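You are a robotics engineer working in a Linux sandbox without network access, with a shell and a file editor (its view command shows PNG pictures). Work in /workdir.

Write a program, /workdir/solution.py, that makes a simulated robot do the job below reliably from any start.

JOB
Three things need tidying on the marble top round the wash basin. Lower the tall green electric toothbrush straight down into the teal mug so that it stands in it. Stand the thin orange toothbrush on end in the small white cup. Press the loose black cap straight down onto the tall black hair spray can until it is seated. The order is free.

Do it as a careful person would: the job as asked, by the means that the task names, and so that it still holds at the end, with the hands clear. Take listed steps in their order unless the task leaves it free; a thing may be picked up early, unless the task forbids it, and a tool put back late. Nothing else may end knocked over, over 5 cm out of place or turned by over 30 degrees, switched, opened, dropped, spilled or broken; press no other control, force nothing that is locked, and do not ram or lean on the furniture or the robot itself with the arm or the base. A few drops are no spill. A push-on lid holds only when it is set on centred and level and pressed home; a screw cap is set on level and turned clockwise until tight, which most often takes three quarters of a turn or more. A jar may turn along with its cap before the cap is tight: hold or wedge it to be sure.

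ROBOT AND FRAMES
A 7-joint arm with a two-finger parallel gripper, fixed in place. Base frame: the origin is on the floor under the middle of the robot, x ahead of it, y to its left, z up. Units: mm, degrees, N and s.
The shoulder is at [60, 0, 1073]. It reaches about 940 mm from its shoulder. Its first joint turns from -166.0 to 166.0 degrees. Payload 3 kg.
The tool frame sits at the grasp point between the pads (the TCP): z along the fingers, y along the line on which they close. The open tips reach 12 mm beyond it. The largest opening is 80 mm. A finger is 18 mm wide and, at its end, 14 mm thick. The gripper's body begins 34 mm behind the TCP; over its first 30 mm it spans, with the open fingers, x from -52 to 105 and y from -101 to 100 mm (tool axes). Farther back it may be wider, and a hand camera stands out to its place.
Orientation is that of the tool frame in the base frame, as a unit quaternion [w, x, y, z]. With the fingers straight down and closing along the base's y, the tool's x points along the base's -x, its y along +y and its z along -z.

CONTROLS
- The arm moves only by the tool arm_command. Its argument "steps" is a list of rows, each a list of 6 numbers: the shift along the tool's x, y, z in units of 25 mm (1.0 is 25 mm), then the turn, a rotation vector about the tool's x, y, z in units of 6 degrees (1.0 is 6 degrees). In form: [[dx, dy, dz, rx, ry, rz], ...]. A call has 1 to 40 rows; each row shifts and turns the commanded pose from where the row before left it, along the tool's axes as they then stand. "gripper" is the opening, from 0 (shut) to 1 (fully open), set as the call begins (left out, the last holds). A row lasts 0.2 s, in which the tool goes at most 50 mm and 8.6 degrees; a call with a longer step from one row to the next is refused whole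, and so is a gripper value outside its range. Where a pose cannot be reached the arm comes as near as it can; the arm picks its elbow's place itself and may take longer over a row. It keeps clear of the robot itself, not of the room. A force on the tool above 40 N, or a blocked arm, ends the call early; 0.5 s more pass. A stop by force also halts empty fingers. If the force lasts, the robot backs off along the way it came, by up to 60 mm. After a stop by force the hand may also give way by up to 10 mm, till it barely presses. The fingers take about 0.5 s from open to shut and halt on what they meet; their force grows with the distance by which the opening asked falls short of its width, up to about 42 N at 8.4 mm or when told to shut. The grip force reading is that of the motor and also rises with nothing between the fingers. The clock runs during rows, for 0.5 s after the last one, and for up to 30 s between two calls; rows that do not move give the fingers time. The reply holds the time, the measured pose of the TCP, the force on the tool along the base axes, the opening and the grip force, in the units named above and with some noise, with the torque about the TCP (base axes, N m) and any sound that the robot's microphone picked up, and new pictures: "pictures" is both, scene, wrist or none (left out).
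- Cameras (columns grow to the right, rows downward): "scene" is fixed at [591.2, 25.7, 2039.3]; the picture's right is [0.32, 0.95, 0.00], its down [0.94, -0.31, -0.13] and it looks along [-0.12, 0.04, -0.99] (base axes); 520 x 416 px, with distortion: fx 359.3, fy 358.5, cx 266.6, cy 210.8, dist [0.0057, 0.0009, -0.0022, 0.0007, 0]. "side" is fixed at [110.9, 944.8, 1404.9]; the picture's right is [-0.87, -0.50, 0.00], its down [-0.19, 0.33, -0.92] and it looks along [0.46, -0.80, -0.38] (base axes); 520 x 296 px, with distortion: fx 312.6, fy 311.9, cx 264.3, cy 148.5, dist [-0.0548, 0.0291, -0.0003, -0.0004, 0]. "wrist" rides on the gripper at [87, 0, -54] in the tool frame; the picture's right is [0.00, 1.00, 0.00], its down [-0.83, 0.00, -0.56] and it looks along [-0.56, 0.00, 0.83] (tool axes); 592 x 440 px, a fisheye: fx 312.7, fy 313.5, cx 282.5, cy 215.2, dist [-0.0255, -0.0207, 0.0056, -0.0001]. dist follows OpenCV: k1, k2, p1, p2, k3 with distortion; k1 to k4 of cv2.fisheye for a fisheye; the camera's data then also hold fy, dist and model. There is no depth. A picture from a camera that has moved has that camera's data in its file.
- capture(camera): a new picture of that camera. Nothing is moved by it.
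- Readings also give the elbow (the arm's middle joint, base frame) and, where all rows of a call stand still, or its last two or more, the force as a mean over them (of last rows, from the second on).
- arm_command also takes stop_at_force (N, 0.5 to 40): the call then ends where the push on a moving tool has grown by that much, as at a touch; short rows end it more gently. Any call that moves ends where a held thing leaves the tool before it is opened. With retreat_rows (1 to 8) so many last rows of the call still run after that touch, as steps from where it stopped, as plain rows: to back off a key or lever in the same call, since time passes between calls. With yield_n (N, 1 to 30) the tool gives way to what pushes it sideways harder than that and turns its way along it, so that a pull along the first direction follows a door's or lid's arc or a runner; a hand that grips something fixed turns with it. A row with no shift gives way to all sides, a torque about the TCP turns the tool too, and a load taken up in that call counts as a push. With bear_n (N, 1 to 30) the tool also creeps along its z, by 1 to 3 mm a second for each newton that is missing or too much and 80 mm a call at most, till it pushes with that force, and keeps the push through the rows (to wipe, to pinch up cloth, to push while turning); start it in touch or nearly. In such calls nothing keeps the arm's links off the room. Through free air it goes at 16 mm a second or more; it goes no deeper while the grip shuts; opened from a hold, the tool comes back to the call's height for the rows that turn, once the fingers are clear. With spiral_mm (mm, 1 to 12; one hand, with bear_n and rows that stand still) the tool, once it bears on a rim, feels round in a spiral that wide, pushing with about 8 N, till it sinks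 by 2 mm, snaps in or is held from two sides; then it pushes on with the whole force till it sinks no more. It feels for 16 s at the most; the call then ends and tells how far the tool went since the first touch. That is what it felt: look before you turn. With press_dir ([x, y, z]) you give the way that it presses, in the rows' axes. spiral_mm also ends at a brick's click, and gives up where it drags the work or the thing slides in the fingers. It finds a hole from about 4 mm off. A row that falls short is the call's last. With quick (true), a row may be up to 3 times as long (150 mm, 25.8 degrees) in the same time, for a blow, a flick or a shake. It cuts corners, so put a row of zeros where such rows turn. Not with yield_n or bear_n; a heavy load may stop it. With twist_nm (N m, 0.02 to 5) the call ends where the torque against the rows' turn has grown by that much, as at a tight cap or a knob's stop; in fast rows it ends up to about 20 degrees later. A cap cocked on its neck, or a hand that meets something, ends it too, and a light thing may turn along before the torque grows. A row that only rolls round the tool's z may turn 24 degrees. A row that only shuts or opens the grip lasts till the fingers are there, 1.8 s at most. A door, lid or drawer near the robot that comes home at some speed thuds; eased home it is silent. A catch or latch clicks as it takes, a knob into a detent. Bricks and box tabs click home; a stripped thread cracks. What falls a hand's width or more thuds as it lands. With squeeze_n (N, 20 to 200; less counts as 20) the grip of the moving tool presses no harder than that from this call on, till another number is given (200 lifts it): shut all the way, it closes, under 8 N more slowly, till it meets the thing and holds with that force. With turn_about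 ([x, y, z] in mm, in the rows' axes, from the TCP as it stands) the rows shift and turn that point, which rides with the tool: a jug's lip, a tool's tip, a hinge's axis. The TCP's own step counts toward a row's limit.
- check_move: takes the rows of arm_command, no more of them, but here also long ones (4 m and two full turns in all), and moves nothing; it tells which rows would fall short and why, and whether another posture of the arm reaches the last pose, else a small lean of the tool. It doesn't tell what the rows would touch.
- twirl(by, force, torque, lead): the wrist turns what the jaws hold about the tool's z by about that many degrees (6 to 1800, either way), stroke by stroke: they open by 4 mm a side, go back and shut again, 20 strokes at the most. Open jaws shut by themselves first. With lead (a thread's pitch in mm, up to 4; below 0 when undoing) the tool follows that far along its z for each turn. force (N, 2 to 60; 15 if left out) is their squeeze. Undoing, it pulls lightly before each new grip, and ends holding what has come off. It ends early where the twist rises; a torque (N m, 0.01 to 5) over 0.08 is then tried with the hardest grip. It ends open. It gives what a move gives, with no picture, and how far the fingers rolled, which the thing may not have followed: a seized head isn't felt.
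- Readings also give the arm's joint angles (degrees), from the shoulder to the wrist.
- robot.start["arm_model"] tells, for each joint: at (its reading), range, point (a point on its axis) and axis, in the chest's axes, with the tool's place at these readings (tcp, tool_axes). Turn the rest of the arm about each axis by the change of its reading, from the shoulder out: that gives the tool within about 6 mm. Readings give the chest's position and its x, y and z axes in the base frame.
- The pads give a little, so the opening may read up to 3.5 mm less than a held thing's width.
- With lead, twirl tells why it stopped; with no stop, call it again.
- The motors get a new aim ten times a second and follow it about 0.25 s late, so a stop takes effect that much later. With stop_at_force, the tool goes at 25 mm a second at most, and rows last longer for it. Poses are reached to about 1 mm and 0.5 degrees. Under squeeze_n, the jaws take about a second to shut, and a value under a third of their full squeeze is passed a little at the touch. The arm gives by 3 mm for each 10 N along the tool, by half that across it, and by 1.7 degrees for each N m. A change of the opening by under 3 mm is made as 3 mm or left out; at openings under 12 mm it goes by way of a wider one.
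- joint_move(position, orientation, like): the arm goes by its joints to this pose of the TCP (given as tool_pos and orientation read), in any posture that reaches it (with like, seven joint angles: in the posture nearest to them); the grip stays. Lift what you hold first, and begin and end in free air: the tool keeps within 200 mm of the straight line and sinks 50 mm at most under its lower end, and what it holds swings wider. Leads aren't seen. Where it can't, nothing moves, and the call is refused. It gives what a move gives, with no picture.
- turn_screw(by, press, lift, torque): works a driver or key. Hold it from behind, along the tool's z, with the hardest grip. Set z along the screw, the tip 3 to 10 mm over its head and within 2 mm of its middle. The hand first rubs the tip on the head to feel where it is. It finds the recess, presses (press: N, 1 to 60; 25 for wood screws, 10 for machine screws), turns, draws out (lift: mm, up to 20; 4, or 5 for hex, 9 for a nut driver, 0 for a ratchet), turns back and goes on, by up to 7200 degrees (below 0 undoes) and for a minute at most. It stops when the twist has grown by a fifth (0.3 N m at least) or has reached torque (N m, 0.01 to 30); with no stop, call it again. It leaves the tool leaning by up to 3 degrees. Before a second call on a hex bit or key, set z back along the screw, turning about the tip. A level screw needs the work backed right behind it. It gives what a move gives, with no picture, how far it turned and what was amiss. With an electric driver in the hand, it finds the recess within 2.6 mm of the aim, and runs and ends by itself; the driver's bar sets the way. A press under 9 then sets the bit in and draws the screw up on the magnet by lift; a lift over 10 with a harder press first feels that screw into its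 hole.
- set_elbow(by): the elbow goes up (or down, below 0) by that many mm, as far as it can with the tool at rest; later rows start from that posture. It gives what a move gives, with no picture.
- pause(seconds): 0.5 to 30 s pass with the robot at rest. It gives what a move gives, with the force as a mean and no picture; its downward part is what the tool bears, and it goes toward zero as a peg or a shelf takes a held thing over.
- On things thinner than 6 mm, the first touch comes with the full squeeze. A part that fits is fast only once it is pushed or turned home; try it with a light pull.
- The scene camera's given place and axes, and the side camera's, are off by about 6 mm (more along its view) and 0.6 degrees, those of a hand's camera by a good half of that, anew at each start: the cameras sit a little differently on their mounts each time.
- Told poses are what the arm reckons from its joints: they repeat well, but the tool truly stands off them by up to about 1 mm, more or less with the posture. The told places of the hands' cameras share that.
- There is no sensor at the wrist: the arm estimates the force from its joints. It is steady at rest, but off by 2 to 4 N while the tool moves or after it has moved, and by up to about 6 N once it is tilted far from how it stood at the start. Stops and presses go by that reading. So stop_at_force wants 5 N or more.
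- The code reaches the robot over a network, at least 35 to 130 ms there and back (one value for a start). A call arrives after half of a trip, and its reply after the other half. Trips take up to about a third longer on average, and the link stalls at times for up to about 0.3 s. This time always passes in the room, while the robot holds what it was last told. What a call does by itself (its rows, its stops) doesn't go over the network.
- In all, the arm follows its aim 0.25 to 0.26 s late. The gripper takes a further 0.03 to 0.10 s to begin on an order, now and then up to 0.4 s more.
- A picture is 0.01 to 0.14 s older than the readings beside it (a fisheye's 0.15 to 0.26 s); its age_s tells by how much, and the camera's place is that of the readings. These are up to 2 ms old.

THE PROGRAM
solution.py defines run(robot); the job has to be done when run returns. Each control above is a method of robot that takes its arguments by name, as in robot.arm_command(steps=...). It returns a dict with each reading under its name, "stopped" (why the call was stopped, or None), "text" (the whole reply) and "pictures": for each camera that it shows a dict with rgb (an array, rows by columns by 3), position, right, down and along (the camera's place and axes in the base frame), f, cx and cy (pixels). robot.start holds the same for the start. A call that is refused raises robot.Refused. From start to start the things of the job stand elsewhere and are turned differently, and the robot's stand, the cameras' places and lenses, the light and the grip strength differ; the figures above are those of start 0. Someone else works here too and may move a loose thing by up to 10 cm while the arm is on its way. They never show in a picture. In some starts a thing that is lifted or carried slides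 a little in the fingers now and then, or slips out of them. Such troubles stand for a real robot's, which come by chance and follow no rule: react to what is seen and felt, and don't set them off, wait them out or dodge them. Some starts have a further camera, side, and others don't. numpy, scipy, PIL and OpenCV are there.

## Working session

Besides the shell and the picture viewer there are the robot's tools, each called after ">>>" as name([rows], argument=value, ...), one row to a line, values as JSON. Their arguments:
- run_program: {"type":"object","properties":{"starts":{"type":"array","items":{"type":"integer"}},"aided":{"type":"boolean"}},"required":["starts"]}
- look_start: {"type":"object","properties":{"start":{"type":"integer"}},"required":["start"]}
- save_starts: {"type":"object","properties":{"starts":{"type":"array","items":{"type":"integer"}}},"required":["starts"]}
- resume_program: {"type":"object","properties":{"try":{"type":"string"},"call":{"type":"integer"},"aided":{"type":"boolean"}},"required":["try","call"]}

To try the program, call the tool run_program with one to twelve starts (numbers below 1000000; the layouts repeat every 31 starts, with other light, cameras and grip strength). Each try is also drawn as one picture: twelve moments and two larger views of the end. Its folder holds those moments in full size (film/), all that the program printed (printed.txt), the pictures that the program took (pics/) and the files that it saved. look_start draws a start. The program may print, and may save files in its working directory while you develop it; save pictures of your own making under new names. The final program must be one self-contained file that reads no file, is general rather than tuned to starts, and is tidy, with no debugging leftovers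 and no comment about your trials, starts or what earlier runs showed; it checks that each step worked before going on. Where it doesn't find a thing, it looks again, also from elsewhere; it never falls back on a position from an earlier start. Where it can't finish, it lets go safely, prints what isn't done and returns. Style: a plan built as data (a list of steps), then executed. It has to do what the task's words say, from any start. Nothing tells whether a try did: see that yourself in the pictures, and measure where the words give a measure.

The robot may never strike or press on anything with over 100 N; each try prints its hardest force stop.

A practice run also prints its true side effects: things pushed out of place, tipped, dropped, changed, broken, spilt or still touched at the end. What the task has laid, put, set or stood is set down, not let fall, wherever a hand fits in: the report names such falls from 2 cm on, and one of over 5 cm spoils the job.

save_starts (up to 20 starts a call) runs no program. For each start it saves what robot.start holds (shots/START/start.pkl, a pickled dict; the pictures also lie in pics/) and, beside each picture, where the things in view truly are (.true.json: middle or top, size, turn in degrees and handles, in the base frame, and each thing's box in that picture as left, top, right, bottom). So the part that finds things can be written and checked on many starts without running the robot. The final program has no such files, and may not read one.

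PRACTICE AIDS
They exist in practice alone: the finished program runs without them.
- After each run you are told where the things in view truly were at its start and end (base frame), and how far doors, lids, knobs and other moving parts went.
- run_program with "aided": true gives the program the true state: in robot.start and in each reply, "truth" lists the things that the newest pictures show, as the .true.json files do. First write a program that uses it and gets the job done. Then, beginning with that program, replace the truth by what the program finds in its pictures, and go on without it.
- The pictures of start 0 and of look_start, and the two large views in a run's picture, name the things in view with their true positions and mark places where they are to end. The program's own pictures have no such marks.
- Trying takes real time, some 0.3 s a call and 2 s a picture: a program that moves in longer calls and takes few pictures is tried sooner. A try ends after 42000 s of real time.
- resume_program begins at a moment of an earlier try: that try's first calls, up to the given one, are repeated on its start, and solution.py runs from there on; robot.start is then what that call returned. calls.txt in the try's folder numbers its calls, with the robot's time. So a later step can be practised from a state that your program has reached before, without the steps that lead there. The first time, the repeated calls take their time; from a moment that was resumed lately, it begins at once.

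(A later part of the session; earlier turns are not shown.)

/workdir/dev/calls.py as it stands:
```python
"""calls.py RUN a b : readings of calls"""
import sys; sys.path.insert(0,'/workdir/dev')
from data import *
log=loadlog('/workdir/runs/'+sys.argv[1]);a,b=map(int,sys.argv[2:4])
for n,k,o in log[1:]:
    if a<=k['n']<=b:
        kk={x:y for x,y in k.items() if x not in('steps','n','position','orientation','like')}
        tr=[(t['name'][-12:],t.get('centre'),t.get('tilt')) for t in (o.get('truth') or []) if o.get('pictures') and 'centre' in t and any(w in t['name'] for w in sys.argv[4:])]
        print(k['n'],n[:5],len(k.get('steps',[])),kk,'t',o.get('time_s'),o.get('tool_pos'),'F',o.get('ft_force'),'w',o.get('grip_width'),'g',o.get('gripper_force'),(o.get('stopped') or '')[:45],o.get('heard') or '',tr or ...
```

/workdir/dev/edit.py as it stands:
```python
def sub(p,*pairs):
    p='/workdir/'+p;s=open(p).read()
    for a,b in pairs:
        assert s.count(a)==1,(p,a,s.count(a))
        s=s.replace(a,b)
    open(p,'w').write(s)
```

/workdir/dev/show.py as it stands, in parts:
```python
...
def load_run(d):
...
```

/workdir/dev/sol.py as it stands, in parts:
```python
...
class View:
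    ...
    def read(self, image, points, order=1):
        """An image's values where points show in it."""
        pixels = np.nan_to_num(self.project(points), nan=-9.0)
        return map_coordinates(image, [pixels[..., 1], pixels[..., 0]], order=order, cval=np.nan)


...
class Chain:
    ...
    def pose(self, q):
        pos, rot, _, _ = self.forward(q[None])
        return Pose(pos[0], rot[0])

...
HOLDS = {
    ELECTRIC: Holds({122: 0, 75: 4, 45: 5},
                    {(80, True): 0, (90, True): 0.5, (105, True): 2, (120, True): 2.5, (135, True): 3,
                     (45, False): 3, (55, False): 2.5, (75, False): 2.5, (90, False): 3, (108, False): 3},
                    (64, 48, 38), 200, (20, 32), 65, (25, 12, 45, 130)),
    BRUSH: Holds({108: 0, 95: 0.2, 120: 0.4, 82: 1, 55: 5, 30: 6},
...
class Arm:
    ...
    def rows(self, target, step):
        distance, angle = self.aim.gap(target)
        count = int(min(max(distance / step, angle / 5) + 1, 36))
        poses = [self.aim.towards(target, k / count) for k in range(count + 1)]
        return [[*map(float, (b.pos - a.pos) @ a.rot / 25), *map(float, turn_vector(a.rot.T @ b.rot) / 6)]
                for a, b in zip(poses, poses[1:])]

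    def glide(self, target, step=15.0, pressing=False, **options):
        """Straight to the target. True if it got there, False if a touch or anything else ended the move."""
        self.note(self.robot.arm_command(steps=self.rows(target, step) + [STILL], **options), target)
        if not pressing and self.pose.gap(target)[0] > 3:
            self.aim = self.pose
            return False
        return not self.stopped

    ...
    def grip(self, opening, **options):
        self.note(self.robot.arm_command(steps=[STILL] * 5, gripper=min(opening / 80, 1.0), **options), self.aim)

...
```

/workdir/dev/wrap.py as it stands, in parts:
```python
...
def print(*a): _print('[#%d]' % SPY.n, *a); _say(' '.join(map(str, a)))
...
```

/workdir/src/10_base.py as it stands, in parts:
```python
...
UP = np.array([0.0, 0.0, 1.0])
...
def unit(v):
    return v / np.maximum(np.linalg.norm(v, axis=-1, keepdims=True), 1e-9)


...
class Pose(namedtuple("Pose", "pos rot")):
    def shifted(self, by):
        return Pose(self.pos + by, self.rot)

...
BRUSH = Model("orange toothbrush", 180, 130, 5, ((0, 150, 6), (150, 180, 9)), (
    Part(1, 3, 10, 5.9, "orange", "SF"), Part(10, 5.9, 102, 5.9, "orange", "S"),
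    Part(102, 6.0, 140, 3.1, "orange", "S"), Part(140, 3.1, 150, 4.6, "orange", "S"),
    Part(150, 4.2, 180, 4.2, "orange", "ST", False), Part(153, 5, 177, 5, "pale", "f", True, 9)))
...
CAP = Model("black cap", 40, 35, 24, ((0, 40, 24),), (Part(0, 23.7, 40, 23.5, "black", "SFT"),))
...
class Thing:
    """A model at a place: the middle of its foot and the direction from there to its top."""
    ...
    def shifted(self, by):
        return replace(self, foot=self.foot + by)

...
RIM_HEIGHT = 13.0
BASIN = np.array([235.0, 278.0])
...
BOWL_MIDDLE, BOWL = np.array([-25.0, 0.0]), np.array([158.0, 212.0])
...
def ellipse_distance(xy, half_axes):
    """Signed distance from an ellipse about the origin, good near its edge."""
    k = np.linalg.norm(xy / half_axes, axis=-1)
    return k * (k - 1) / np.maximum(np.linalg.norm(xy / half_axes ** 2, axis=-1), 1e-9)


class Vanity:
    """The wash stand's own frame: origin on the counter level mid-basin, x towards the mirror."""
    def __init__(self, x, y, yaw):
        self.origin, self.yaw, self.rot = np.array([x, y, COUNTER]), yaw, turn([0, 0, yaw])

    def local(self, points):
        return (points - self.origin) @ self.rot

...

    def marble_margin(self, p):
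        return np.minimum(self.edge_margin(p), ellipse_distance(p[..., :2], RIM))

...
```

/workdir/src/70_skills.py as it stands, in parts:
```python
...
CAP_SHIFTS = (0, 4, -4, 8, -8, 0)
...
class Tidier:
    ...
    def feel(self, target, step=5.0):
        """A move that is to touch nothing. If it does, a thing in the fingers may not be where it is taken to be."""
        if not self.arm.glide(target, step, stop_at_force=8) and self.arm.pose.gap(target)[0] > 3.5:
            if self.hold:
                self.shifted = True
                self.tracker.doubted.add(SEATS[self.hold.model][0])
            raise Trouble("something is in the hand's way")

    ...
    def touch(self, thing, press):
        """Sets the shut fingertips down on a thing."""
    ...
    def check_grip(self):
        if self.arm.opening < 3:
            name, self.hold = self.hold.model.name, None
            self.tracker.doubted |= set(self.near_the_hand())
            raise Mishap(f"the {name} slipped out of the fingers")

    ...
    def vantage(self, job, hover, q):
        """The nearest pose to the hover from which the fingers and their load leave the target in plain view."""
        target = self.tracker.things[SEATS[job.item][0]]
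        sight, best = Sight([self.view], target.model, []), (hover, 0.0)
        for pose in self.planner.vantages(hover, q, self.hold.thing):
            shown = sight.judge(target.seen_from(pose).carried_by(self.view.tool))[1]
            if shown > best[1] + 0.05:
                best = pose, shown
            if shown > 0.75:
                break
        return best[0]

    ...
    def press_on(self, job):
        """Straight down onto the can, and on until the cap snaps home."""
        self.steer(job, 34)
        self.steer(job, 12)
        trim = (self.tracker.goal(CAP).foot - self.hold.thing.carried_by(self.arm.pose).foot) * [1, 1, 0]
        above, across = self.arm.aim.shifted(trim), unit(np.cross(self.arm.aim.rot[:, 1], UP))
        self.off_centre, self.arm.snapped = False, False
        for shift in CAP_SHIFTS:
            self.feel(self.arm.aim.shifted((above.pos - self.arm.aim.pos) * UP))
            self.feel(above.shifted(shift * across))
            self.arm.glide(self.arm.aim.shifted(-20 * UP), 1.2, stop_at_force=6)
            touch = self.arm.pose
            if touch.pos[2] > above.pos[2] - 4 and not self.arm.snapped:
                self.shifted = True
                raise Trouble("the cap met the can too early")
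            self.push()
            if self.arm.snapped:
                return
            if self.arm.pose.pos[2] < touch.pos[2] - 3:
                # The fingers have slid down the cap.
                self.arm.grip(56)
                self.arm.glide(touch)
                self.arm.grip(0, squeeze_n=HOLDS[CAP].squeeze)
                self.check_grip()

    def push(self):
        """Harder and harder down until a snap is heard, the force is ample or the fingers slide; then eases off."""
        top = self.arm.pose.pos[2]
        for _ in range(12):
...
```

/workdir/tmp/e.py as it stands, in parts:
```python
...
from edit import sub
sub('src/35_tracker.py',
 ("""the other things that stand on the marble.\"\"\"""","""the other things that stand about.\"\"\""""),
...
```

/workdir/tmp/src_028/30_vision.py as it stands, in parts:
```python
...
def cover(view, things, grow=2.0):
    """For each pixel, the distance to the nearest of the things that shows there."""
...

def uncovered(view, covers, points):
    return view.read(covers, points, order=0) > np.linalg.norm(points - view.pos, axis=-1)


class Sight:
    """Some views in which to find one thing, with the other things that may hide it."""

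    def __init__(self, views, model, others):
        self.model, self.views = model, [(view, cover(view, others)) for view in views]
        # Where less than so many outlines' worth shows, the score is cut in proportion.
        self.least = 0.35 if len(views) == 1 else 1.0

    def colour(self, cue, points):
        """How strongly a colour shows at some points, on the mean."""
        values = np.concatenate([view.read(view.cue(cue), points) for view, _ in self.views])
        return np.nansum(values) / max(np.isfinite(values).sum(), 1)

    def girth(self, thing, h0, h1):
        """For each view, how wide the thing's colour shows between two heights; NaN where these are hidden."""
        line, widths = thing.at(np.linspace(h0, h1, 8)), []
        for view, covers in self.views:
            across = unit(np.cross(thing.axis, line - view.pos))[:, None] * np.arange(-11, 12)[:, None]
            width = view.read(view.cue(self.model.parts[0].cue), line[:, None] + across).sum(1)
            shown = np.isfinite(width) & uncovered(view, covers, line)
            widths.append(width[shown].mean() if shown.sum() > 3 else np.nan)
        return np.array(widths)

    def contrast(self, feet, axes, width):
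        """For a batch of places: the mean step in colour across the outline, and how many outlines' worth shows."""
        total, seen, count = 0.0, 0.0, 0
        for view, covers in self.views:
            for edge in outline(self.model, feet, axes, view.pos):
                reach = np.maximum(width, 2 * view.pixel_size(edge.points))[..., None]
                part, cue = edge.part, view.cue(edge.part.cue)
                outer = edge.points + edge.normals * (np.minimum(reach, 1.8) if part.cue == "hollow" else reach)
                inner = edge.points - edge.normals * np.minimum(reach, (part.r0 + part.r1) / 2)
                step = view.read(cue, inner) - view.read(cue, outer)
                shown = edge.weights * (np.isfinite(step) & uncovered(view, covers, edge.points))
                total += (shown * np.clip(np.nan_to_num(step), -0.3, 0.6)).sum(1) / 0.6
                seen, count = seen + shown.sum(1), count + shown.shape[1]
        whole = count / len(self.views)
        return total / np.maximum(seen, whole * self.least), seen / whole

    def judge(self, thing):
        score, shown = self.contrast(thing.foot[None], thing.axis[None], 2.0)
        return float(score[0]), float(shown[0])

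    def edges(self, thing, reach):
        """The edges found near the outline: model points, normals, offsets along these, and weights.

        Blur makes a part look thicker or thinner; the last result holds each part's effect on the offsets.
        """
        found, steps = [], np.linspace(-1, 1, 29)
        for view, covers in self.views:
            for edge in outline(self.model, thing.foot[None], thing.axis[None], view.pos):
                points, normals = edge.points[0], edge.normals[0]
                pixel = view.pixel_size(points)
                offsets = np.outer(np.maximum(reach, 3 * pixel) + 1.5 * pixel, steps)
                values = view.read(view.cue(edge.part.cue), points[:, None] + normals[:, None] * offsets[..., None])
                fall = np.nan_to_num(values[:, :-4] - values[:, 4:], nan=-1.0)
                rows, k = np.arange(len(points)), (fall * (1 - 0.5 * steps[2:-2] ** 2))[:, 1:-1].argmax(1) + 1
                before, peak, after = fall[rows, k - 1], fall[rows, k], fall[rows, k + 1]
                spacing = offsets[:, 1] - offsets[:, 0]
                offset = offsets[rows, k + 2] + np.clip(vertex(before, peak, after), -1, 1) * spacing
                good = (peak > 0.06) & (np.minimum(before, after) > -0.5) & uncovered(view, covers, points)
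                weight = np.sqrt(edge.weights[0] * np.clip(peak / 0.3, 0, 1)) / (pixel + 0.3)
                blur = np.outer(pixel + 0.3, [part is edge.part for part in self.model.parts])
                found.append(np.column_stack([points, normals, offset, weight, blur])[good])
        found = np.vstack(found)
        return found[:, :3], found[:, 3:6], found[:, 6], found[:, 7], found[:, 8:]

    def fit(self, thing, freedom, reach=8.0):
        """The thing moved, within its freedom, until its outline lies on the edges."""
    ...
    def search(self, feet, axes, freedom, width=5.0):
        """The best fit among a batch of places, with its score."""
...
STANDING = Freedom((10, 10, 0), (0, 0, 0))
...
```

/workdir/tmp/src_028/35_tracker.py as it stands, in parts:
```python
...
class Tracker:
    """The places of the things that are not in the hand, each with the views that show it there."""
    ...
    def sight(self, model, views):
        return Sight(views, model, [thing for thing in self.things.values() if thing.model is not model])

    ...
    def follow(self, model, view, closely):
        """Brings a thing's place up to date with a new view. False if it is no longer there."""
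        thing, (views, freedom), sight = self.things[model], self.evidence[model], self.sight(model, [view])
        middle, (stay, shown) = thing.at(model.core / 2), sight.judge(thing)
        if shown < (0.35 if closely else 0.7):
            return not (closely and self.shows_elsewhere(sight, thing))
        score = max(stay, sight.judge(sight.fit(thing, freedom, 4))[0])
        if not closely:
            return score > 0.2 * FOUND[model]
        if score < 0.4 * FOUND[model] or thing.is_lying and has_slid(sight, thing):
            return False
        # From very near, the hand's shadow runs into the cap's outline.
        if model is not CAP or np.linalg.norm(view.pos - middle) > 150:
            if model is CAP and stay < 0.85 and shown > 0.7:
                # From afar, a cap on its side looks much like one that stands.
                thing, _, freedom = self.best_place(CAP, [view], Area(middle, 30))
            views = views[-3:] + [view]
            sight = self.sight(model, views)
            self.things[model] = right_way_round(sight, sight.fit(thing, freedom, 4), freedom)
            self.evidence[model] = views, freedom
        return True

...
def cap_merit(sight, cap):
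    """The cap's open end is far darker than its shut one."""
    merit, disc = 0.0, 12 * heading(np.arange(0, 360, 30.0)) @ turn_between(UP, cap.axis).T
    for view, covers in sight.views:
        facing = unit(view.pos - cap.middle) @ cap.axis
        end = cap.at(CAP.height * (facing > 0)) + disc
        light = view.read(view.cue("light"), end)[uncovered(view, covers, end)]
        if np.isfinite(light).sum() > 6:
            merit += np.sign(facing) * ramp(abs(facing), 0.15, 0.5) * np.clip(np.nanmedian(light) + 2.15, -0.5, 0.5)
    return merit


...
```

View /workdir/tmp/a.png

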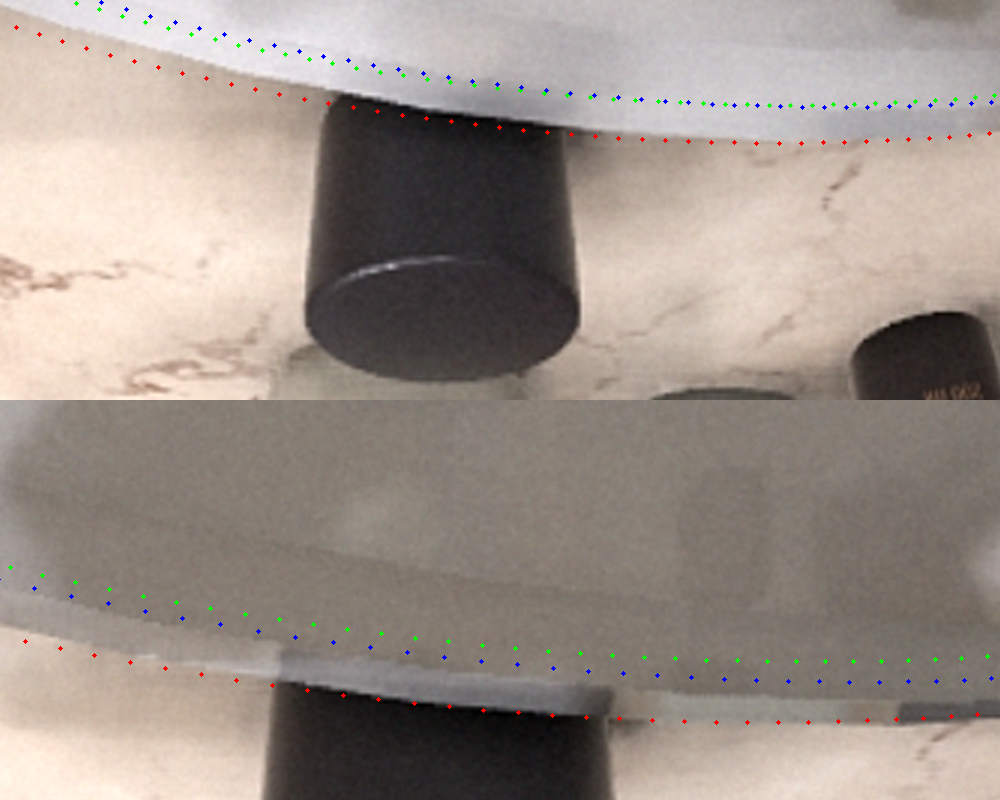

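```bash
cd /workdir && cat > tmp/ed.py <<'E'
import sys; sys.path.insert(0,'dev')
from edit import sub
sub('src/10_base.py',
('''    def marble_margin(self, p):''','''    def is_behind_rim(self, points, camera):
        """Whether the basin's flat rim hides points of the base frame from a camera."""
        p, eye = self.local(points), self.local(camera)
        crossing = (eye + (p - eye) * (eye[2] - RIM_HEIGHT) / np.maximum(eye[2] - p[..., 2:], 1))[..., :2]
        outer, inner = (np.sum(xy ** 2, -1) for xy in (crossing / (BASIN + 2), (crossing - BOWL_MIDDLE) / BOWL))
        return (p[..., 2] < RIM_HEIGHT - 2) & (outer < 1) & (inner > 1)

    def marble_margin(self, p):'''))
sub('src/30_vision.py',
('''def uncovered(view, covers, points):
    return view.read(covers, points, order=0) > np.linalg.norm(points - view.pos, axis=-1)


''',''),
('''    def __init__(self, views, model, others):
        self.model, self.views = model, [(view, cover(view, others)) for view in views]
''','''    def __init__(self, views, model, others, vanity):
        self.model, self.vanity, self.views = model, vanity, [(view, cover(view, others)) for view in views]
'''),
('''    def colour(self, cue, points):''','''    def shows(self, view, covers, points):
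        uncovered = view.read(covers, points, order=0) > np.linalg.norm(points - view.pos, axis=-1)
        return uncovered & ~self.vanity.is_behind_rim(points, view.pos)

    def colour(self, cue, points):'''),
('np.isfinite(width) & uncovered(view, covers, line)','np.isfinite(width) & self.shows(view, covers, line)'),
('& uncovered(view, covers, edge.points))','& self.shows(view, covers, edge.points))'),
('& uncovered(view, covers, points)\n','& self.shows(view, covers, points)\n'))
sub('src/35_tracker.py',
('''        return Sight(views, model, [thing for thing in self.things.values() if thing.model is not model])''',
 '''        return Sight(views, model, [thing for thing in self.things.values() if thing.model is not model], self.vanity)'''),
('[uncovered(view, covers, end)]','[sight.shows(view, covers, end)]'))
sub('src/70_skills.py',
('Sight([self.view], target.model, []), (hover, 0.0)','Sight([self.view], target.model, [], self.tracker.vanity), (hover, 0.0)'))
E
python tmp/ed.py && ./build.sh dev && cat > tmp/r2.py <<'E'
"""replay the first sighting of cap and toothbrush with and without the rim as occluder"""
import sys,glob,re; sys.path.insert(0,'/workdir/dev')
from show import *
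real=Vanity.is_behind_rim;rows={CAP:[],BRUSH:[]}
for d in sorted(sum((glob.glob(f'/workdir/runs/{p}*_start*') for p in sys.argv[1:]),[])):
    run=d.split('/')[-1];log,V,van=load_run(run);L=open(d+'/trace.txt').read()
    first=int(re.search(r'#(\d+)  search all',L)[1]);survey=[v for n,v in V.items() if n<=first]
    for m,name,tn in((CAP,'black cap','hair spray can cap'),):
        t0=re.search(r'#(\d+) transfer %s'%name,L)
        if not t0: continue
        ns=[int(n) for n in re.findall(r'#(\d+) follow \w+ cap',L) if int(n)>int(t0[1])][:3]
        T=next((np.array(t['centre'],float) for t in V[ns[0]].reply['truth'] if t['name']==tn),None)
        out=[]
        for f in(lambda s,p,c:np.zeros(p.shape[:-1],bool),real):
            Vanity.is_behind_rim=f;tr=Tracker(van);tr.things=dict(V[ns[0]].things)
            if m not in tr.things: break
            tr.things[m]=tr.sight(m,survey).fit(Thing(m,np.array([*T[:2],880.]),UP),STANDING);tr.evidence[m]=survey,STANDING
            st=tr.sight(m,[V[ns[0]]]).judge(tr.things[m])
            ok=[tr.follow(m,V[n],True) for n in ns];a=unit(V[ns[0]].tool.rot[:,0]*[-1,-1,0]);e=tr.things[m].middle-T
            out+=[e@a,e@np.cross(UP,a),st[0],tr.things[m].tilt,all(ok)]
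        if out: print(run,'%.0f'%ellipse_distance(van.local(T)[:2],BASIN),np.array(out));rows[m].append(out)
for m,r in rows.items():
    if r: r=np.array(r);print(m.name,r.mean(0),r.std(0))
E
export OMP_NUM_THREADS=1 OPENBLAS_NUM_THREADS=1; (python tmp/r2.py 027 029 > tmp/o1.txt 2>&1 & python tmp/r2.py 028 025 > tmp/o2.txt 2>&1; wait); cat tmp/o1.txt tmp/o2.txt
```

```text
027_start51 33 [-0.19  1.    0.92  0.    1.   -0.16  0.96  0.98  0.    1.  ]
027_start52 79 [ 0.05 -0.38  0.99  0.    1.    0.05 -0.38  0.99  0.    1.  ]
027_start53 29 [0.03 0.09 0.87 0.   1.   0.14 0.08 0.91 0.   1.  ]
027_start54 80 [-0.63  0.05  0.98  0.    1.   -0.63  0.05  0.98  0.    1.  ]
027_start55 74 [-0.02 -0.96  0.97  0.    1.   -0.02 -0.96  0.97  0.    1.  ]
027_start56 87 [0.45 1.06 0.97 0.   1.   0.45 1.06 0.97 0.   1.  ]
027_start57 73 [0.36 0.2  1.   0.   1.   0.36 0.2  1.   0.   1.  ]
027_start58 47 [-0.36 -0.25  0.99  0.    1.   -0.36 -0.25  0.99  0.    1.  ]
027_start59 86 [ 0.74 -1.55  0.86  0.    1.    0.74 -1.55  0.86  0.    1.  ]
027_start60 89 [-1.3  -0.57  0.99  0.    1.   -1.3  -0.57  0.99  0.    1.  ]
027_start61 86 [-1.07 -0.19  0.98  0.    1.   -1.07 -0.19  0.98  0.    1.  ]
027_start62 79 [1.01 0.61 0.98 0.   1.   1.01 0.61 0.98 0.   1.  ]
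029_start73 29 [-0.65 -0.71  0.82  0.    1.   -0.53 -0.67  0.96  0.    1.  ]
029_start74 34 [-0.14 -0.04  0.8   0.    1.   -0.1  -0.06  0.84  0.    1.  ]
029_start75 55 [0.76 1.02 0.98 0.   1.   0.76 1.02 0.98 0.   1.  ]
029_start76 31 [ 1.54 -0.19  0.73  0.    1.    1.61 -0.21  0.73  0.    1.  ]
029_start77 22 [ 0.77 -0.68  0.7   0.    1.    0.34 -0.67  0.99  0.    1.  ]
029_start78 52 [ 1.75 -1.47  0.99  0.    1.    1.75 -1.47  0.99  0.    1.  ]
black cap [ 0.17 -0.16  0.92  0.    1.    0.17 -0.17  0.95  0.    1.  ] [0.81 0.75 0.1  0.   0.   0.8  0.75 0.07 0.   0.  ]
025_start31 80 [ 0.51 -0.88  0.96  0.    1.    0.51 -0.88  0.96  0.    1.  ]
025_start32 31 [ 1.71 -0.37  0.87  0.    1.    1.82 -0.41  0.92  0.    1.  ]
025_start33 88 [-0.2   0.43  0.96  0.    1.   -0.2   0.43  0.96  0.    1.  ]
025_start34 31 [ 0.88 -1.78  0.87  0.    1.    0.99 -1.79  0.85  0.    1.  ]
025_start36 79 [ 0.65 -0.8   0.82  0.    1.    0.65 -0.8   0.82  0.    1.  ]
025_start37 23 [ 0.31 -0.97  0.8   0.    1.    0.38 -1.05  0.99  0.    1.  ]
025_start38 27 [-0.84  0.08  0.9   0.    1.   -0.92  0.09  0.97  0.    1.  ]
025_start39 88 [-0.64 -1.39  0.97  0.    1.   -0.64 -1.39  0.97  0.    1.  ]
025_start40 23 [-0.03 -0.9   0.68  0.    1.   -0.44 -0.79  0.89  0.    1.  ]
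025_start42 28 [0.82 0.53 0.85 0.   1.   0.31 0.62 0.99 0.   1.  ]
025_start43 32 [ 1.51 -0.26  0.85  0.    1.    1.51 -0.26  0.89  0.    1.  ]
025_start44 55 [ 0.08 -0.2   0.92  0.    1.    0.08 -0.2   0.92  0.    1.  ]
028_start56 86 [0.48 1.05 0.97 0.   1.   0.48 1.05 0.97 0.   1.  ]
028_start63 35 [-0.31  0.03  0.83  0.    1.   -0.32  0.04  0.87  0.    1.  ]
028_start64 88 [-0.87 -0.44  0.99  0.    1.   -0.87 -0.44  0.99  0.    1.  ]
028_start65 31 [-0.71 -0.5   0.88  0.    1.   -0.62 -0.55  0.88  0.    1.  ]
028_start66 27 [-0.34 -0.73  0.8   0.    1.   -0.35 -0.76  0.9   0.    1.  ]
028_start67 77 [1.67 0.03 0.88 0.   1.   1.67 0.03 0.88 0.   1.  ]
028_start68 22 [ 1.76 -0.73  0.76  0.    1.    1.82 -0.8   0.94  0.    1.  ]
028_start69 28 [-0.42  0.09  0.92  0.    1.   -0.51  0.09  0.91  0.    1.  ]
028_start70 91 [0.74 0.18 0.96 0.   1.   0.74 0.18 0.96 0.   1.  ]
028_start71 23 [ 0.35 -0.69  0.7   0.    1.    0.15 -0.7   0.89  0.    1.  ]
028_start72 20 [ 0.01 -0.92  0.71  0.    1.   -0.16 -0.92  0.95  0.    1.  ]
028_start73 29 [-0.39 -0.87  0.81  0.    1.   -0.43 -0.84  0.96  0.    1.  ]
black cap [ 0.28 -0.42  0.86  0.    1.    0.24 -0.42  0.93  0.    1.  ] [0.8  0.63 0.09 0.   0.   0.83 0.64 0.05 0.   0.  ]
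```

```bash
cd /workdir && cat runs/02[1-9]_*/printed.txt | grep "^\[" | grep -v "done:\|HOLD\|FORCED\|REFUSED" | sed 's/^\[#[0-9]*\] //; s/^[a-z ]*: //' | sort | uniq -c | sort -rn; grep -l "cannot be set" runs/0[12]*/printed.txt; python dev/calls.py 029_start74 36 86 | cut -c1-130
```

```text
     17 the electric toothbrush has shifted in the fingers
     14 the orange toothbrush slipped out of the fingers
     12 there is no room to grasp the electric toothbrush
     12 the orange toothbrush is no longer where it was
     11 the electric toothbrush slipped out of the fingers
      9 something is in the hand's way
      8 the arm was stopped on its way (the held thing left the tool; the commanded pose is now the measured one)
      6 there is no room to grasp the orange toothbrush
      6 the black cap lies otherwise than it seemed
      3 there is no room to grasp the black cap
      3 the orange toothbrush lies otherwise than it seemed
      3 the orange toothbrush is nowhere to be seen
      3 the orange toothbrush has shifted in the fingers
      2 the white cup is nowhere to be seen
      2 a joint move was refused (it found no way there; nothing moved)
      1 the white cup is no longer where it was
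      1 the fingers missed the black cap
      1 the electric toothbrush is no longer where it was
      1 the black cap slipped out of the fingers
      1 the black cap cannot be set in its place the way it is held
      1 the arm was stopped on its way (the force on the tool passed its limit at 63 N (the readings are from after the stop); the commanded pose is now the measured one)
      1 the arm was stopped on its way (the force on the tool passed its limit at 54 N (the readings are from after the stop); the commanded pose is now the measured one)
      1 the arm was stopped on its way (the force on the tool passed its limit at 40 N (the readings are from after the stop); the commanded pose is now the measured one)
      1 no free way for the arm
runs/011_start0/printed.txt
runs/029_start77/printed.txt
36 arm_c 4 {'stop_at_force': 8} t 81.5 [660.1, -130.5, 1124.5] F [-1.0, -1.1, 0.5] w 43.1 g 17.3   
37 arm_c 2 {'pictures': 'wrist'} t 82.5 [660.1, -130.4, 1124.6] F [-1.2, -1.0, 0.6] w 43.1 g 16.8   
38 arm_c 5 {'stop_at_force': 8} t 84.7 [659.2, -131.3, 1108.9] F [0.3, 0.4, 2.0] w 46.8 g 20.0   
39 arm_c 2 {'pictures': 'wrist'} t 85.6 [659.2, -131.3, 1108.8] F [0.4, 0.3, 1.9] w 46.8 g 17.3   
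40 arm_c 6 {'stop_at_force': 8} t 87.6 [659.6, -131.1, 1086.9] F [-0.5, -0.7, 2.9] w 46.8 g 17.1   
41 arm_c 2 {'stop_at_force': 8} t 88.6 [659.6, -131.0, 1087.2] F [-0.5, -0.5, 3.0] w 46.8 g 17.6   
42 arm_c 2 {'stop_at_force': 8} t 89.5 [658.9, -131.9, 1087.1] F [-0.8, -0.2, 1.8] w 46.8 g 16.7   
43 arm_c 18 {'stop_at_force': 6} t 93.1 [658.8, -131.8, 1074.3] F [0.1, -0.2, 3.0] w 46.8 g 17.5 stopped in row 15: the force on t
44 arm_c 4 {} t 94.5 [658.8, -131.8, 1074.3] F [0.3, -0.4, 6.5] w 46.8 g 16.7   
45 arm_c 4 {} t 95.9 [658.8, -131.8, 1074.3] F [-0.4, -0.3, 9.5] w 46.8 g 17.3   
46 arm_c 4 {} t 97.2 [658.9, -131.8, 1074.3] F [-0.4, -0.7, 12.8] w 46.8 g 17.3   
47 arm_c 4 {} t 98.6 [658.9, -131.8, 1074.3] F [-1.4, -0.7, 15.7] w 46.8 g 17.0   
48 arm_c 4 {} t 100.0 [658.9, -131.7, 1074.2] F [0.5, -1.8, 18.9] w 46.8 g 17.4   
49 arm_c 4 {} t 101.4 [658.9, -131.7, 1074.1] F [-0.2, -1.7, 22.0] w 46.8 g 17.6   
50 arm_c 4 {} t 102.9 [658.3, -131.2, 1068.1] F [-0.9, -0.3, 13.6] w 46.2 g 15.2   
51 arm_c 2 {} t 103.9 [658.0, -131.0, 1068.3] F [-0.1, 0.3, 1.3] w 46.2 g 15.6   
52 arm_c 5 {'gripper': 0.7} t 105.7 [658.0, -131.0, 1068.3] F [-0.3, 0.4, 1.0] w 56.3 g 0.0   
53 arm_c 2 {} t 106.6 [658.2, -131.1, 1073.9] F [-0.8, -0.2, -0.2] w 56.3 g 0.0   
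54 arm_c 5 {'gripper': 0.0, 'squeeze_n': 20} t 108.6 [658.2, -131.2, 1073.8] F [-0.6, -0.1, -0.1] w 46.2 g 18.0   
55 arm_c 4 {'stop_at_force': 8} t 110.0 [657.7, -131.3, 1087.0] F [-0.4, -0.9, 0.3] w 46.2 g 17.4   
56 arm_c 2 {'stop_at_force': 8} t 111.0 [660.2, -133.0, 1086.9] F [-0.6, -0.1, 1.0] w 46.2 g 17.0   
57 arm_c 18 {'stop_at_force': 6} t 114.7 [660.9, -133.0, 1073.8] F [-0.6, 0.0, 2.1] w 46.2 g 17.0 stopped in row 15: the force on 
58 arm_c 4 {} t 116.1 [660.9, -133.0, 1073.8] F [-0.5, -0.4, 5.5] w 46.2 g 16.9   
59 arm_c 4 {} t 117.5 [660.9, -133.0, 1073.8] F [-0.9, -0.3, 8.7] w 46.2 g 17.4   
60 arm_c 4 {} t 118.8 [661.0, -133.0, 1073.8] F [-1.2, -0.7, 11.7] w 46.2 g 17.6   
61 arm_c 4 {} t 120.2 [660.9, -132.9, 1073.8] F [0.7, -1.5, 15.1] w 46.2 g 16.7   
62 arm_c 4 {} t 121.6 [661.0, -133.0, 1073.7] F [0.1, -1.7, 18.2] w 46.2 g 16.7   
63 arm_c 4 {} t 123.0 [661.0, -132.9, 1073.6] F [-0.9, -1.6, 21.1] w 46.2 g 17.7   
64 arm_c 4 {} t 124.9 [660.7, -132.4, 1064.3] F [-1.9, -0.5, 9.5] w 44.2 g 17.2   
65 arm_c 2 {} t 125.9 [660.7, -132.4, 1064.3] F [-0.7, -0.4, 2.3] w 44.2 g 17.6   
66 arm_c 5 {'gripper': 0.7} t 127.7 [660.7, -132.4, 1064.4] F [-0.9, -0.8, 1.9] w 56.3 g 0.1   
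67 arm_c 2 {} t 128.6 [659.8, -132.5, 1073.7] F [-0.1, -1.0, 0.7] w 56.3 g 0.0   
68 arm_c 5 {'gripper': 0.0, 'squeeze_n': 20} t 130.6 [659.8, -132.6, 1073.6] F [-0.1, -0.9, 1.0] w 44.2 g 17.0   
69 arm_c 4 {'stop_at_force': 8} t 132.0 [659.8, -132.7, 1087.5] F [-0.5, -0.9, -0.1] w 44.2 g 16.8   
70 arm_c 3 {'stop_at_force': 8} t 133.2 [654.4, -129.0, 1087.0] F [-0.4, -1.1, 0.5] w 44.2 g 17.0   
71 arm_c 18 {'stop_at_force': 6} t 136.5 [654.7, -130.0, 1075.5] F [-0.5, -1.1, 2.8] w 44.2 g 17.2 stopped in row 14: the force on
72 arm_c 4 {} t 137.9 [654.7, -129.9, 1075.4] F [-0.6, -1.2, 5.8] w 44.2 g 17.9   
73 arm_c 4 {} t 139.3 [654.7, -129.9, 1075.4] F [-0.8, -1.2, 9.2] w 44.2 g 17.6   
74 arm_c 4 {} t 140.7 [654.8, -130.0, 1075.3] F [-1.3, -1.3, 12.7] w 44.2 g 17.3   
75 arm_c 4 {} t 142.0 [654.9, -130.0, 1075.3] F [-1.4, -1.5, 14.2] w 44.2 g 16.8   
76 arm_c 4 {} t 143.4 [655.0, -130.1, 1075.2] F [-1.9, -1.4, 17.6] w 44.2 g 17.9   
77 arm_c 4 {} t 144.8 [654.6, -130.3, 1074.1] F [-3.7, -1.1, 20.0] w 44.2 g 17.4  snap 
78 arm_c 2 {} t 145.8 [654.9, -130.2, 1074.1] F [-0.7, -0.9, 3.3] w 44.2 g 16.8   
79 arm_c 5 {'gripper': 0.975} t 147.5 [654.9, -130.2, 1074.1] F [-0.9, -0.7, 2.1] w 78.4 g 0.1   
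80 arm_c 10 {} t 150.2 [631.7, -116.5, 1139.9] F [0.1, -0.7, -0.4] w 78.4 g 0.1   
81 arm_c 5 {'gripper': 1.0} t 151.7 [631.7, -116.6, 1139.8] F [-0.2, -0.6, -0.5] w 78.4 g 0.1   
82 joint 0 {} t 153.4 [601.1, -80.4, 1179.4] F [-0.2, -0.5, 1.2] w 78.4 g 0.0   
83 joint 0 {} t 155.0 [567.8, -54.8, 1218.0] F [-0.2, -1.2, 0.4] w 78.4 g 0.2   
84 joint 0 {} t 156.4 [536.9, -35.3, 1195.0] F [-1.2, 0.2, 2.2] w 78.4 g 0.1   
85 joint 0 {} t 157.9 [506.2, -14.3, 1169.5] F [-0.2, -1.2, 1.9] w 78.4 g 0.1   
86 arm_c 2 {'pictures': 'wrist'} t 158.9 [506.4, -14.3, 1169.6] F [-0.1, -0.9, 2.1] w 78.4 g 0.1   
```

```bash
cd /workdir && cat > tmp/ed.py <<'E'
import sys; sys.path.insert(0,'dev')
from edit import sub
sub('src/70_skills.py',
('''        self.off_centre, self.arm.snapped = False, False
        for shift in CAP_SHIFTS:
            self.feel(self.arm.aim.shifted((above.pos - self.arm.aim.pos) * UP))
''','''        touch, self.off_centre, self.arm.snapped = None, False, False
        for shift in CAP_SHIFTS:
            if touch:
                self.lift_off(touch)
'''),
('''            if self.arm.snapped:
                return
            if self.arm.pose.pos[2] < touch.pos[2] - 3:
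                # The fingers have slid down the cap.
                self.arm.grip(56)
                self.arm.glide(touch)
                self.arm.grip(0, squeeze_n=HOLDS[CAP].squeeze)
                self.check_grip()
''','''            if self.arm.snapped:
                break

    def lift_off(self, touch):
        """Lifts the cap clear of the can again, with a new grip if the fingers have slid down it since it touched."""
        if self.arm.pose.pos[2] < touch.pos[2] - 3:
            self.arm.grip(56)
            self.arm.glide(touch)
            self.arm.grip(0, squeeze_n=HOLDS[CAP].squeeze)
        self.arm.glide(touch.shifted(13 * UP), 3)
        self.check_grip()
'''))
sub('src/35_tracker.py',
('''            if model is CAP and stay < 0.85 and shown > 0.7:
                # From afar, a cap on its side looks much like one that stands.''',
'''            if model is CAP and len(views) < 4 and stay < 0.85 and shown > 0.7:
                # In a few views from afar, a cap on its side looks much like one that stands.'''))
E
python tmp/ed.py && ./build.sh dev && awk 'length>120{print FILENAME": "FNR}' src/*.py; python -c "import sys; sys.path.insert(0,'dev'); import sol"
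```

```text
(no output)
```

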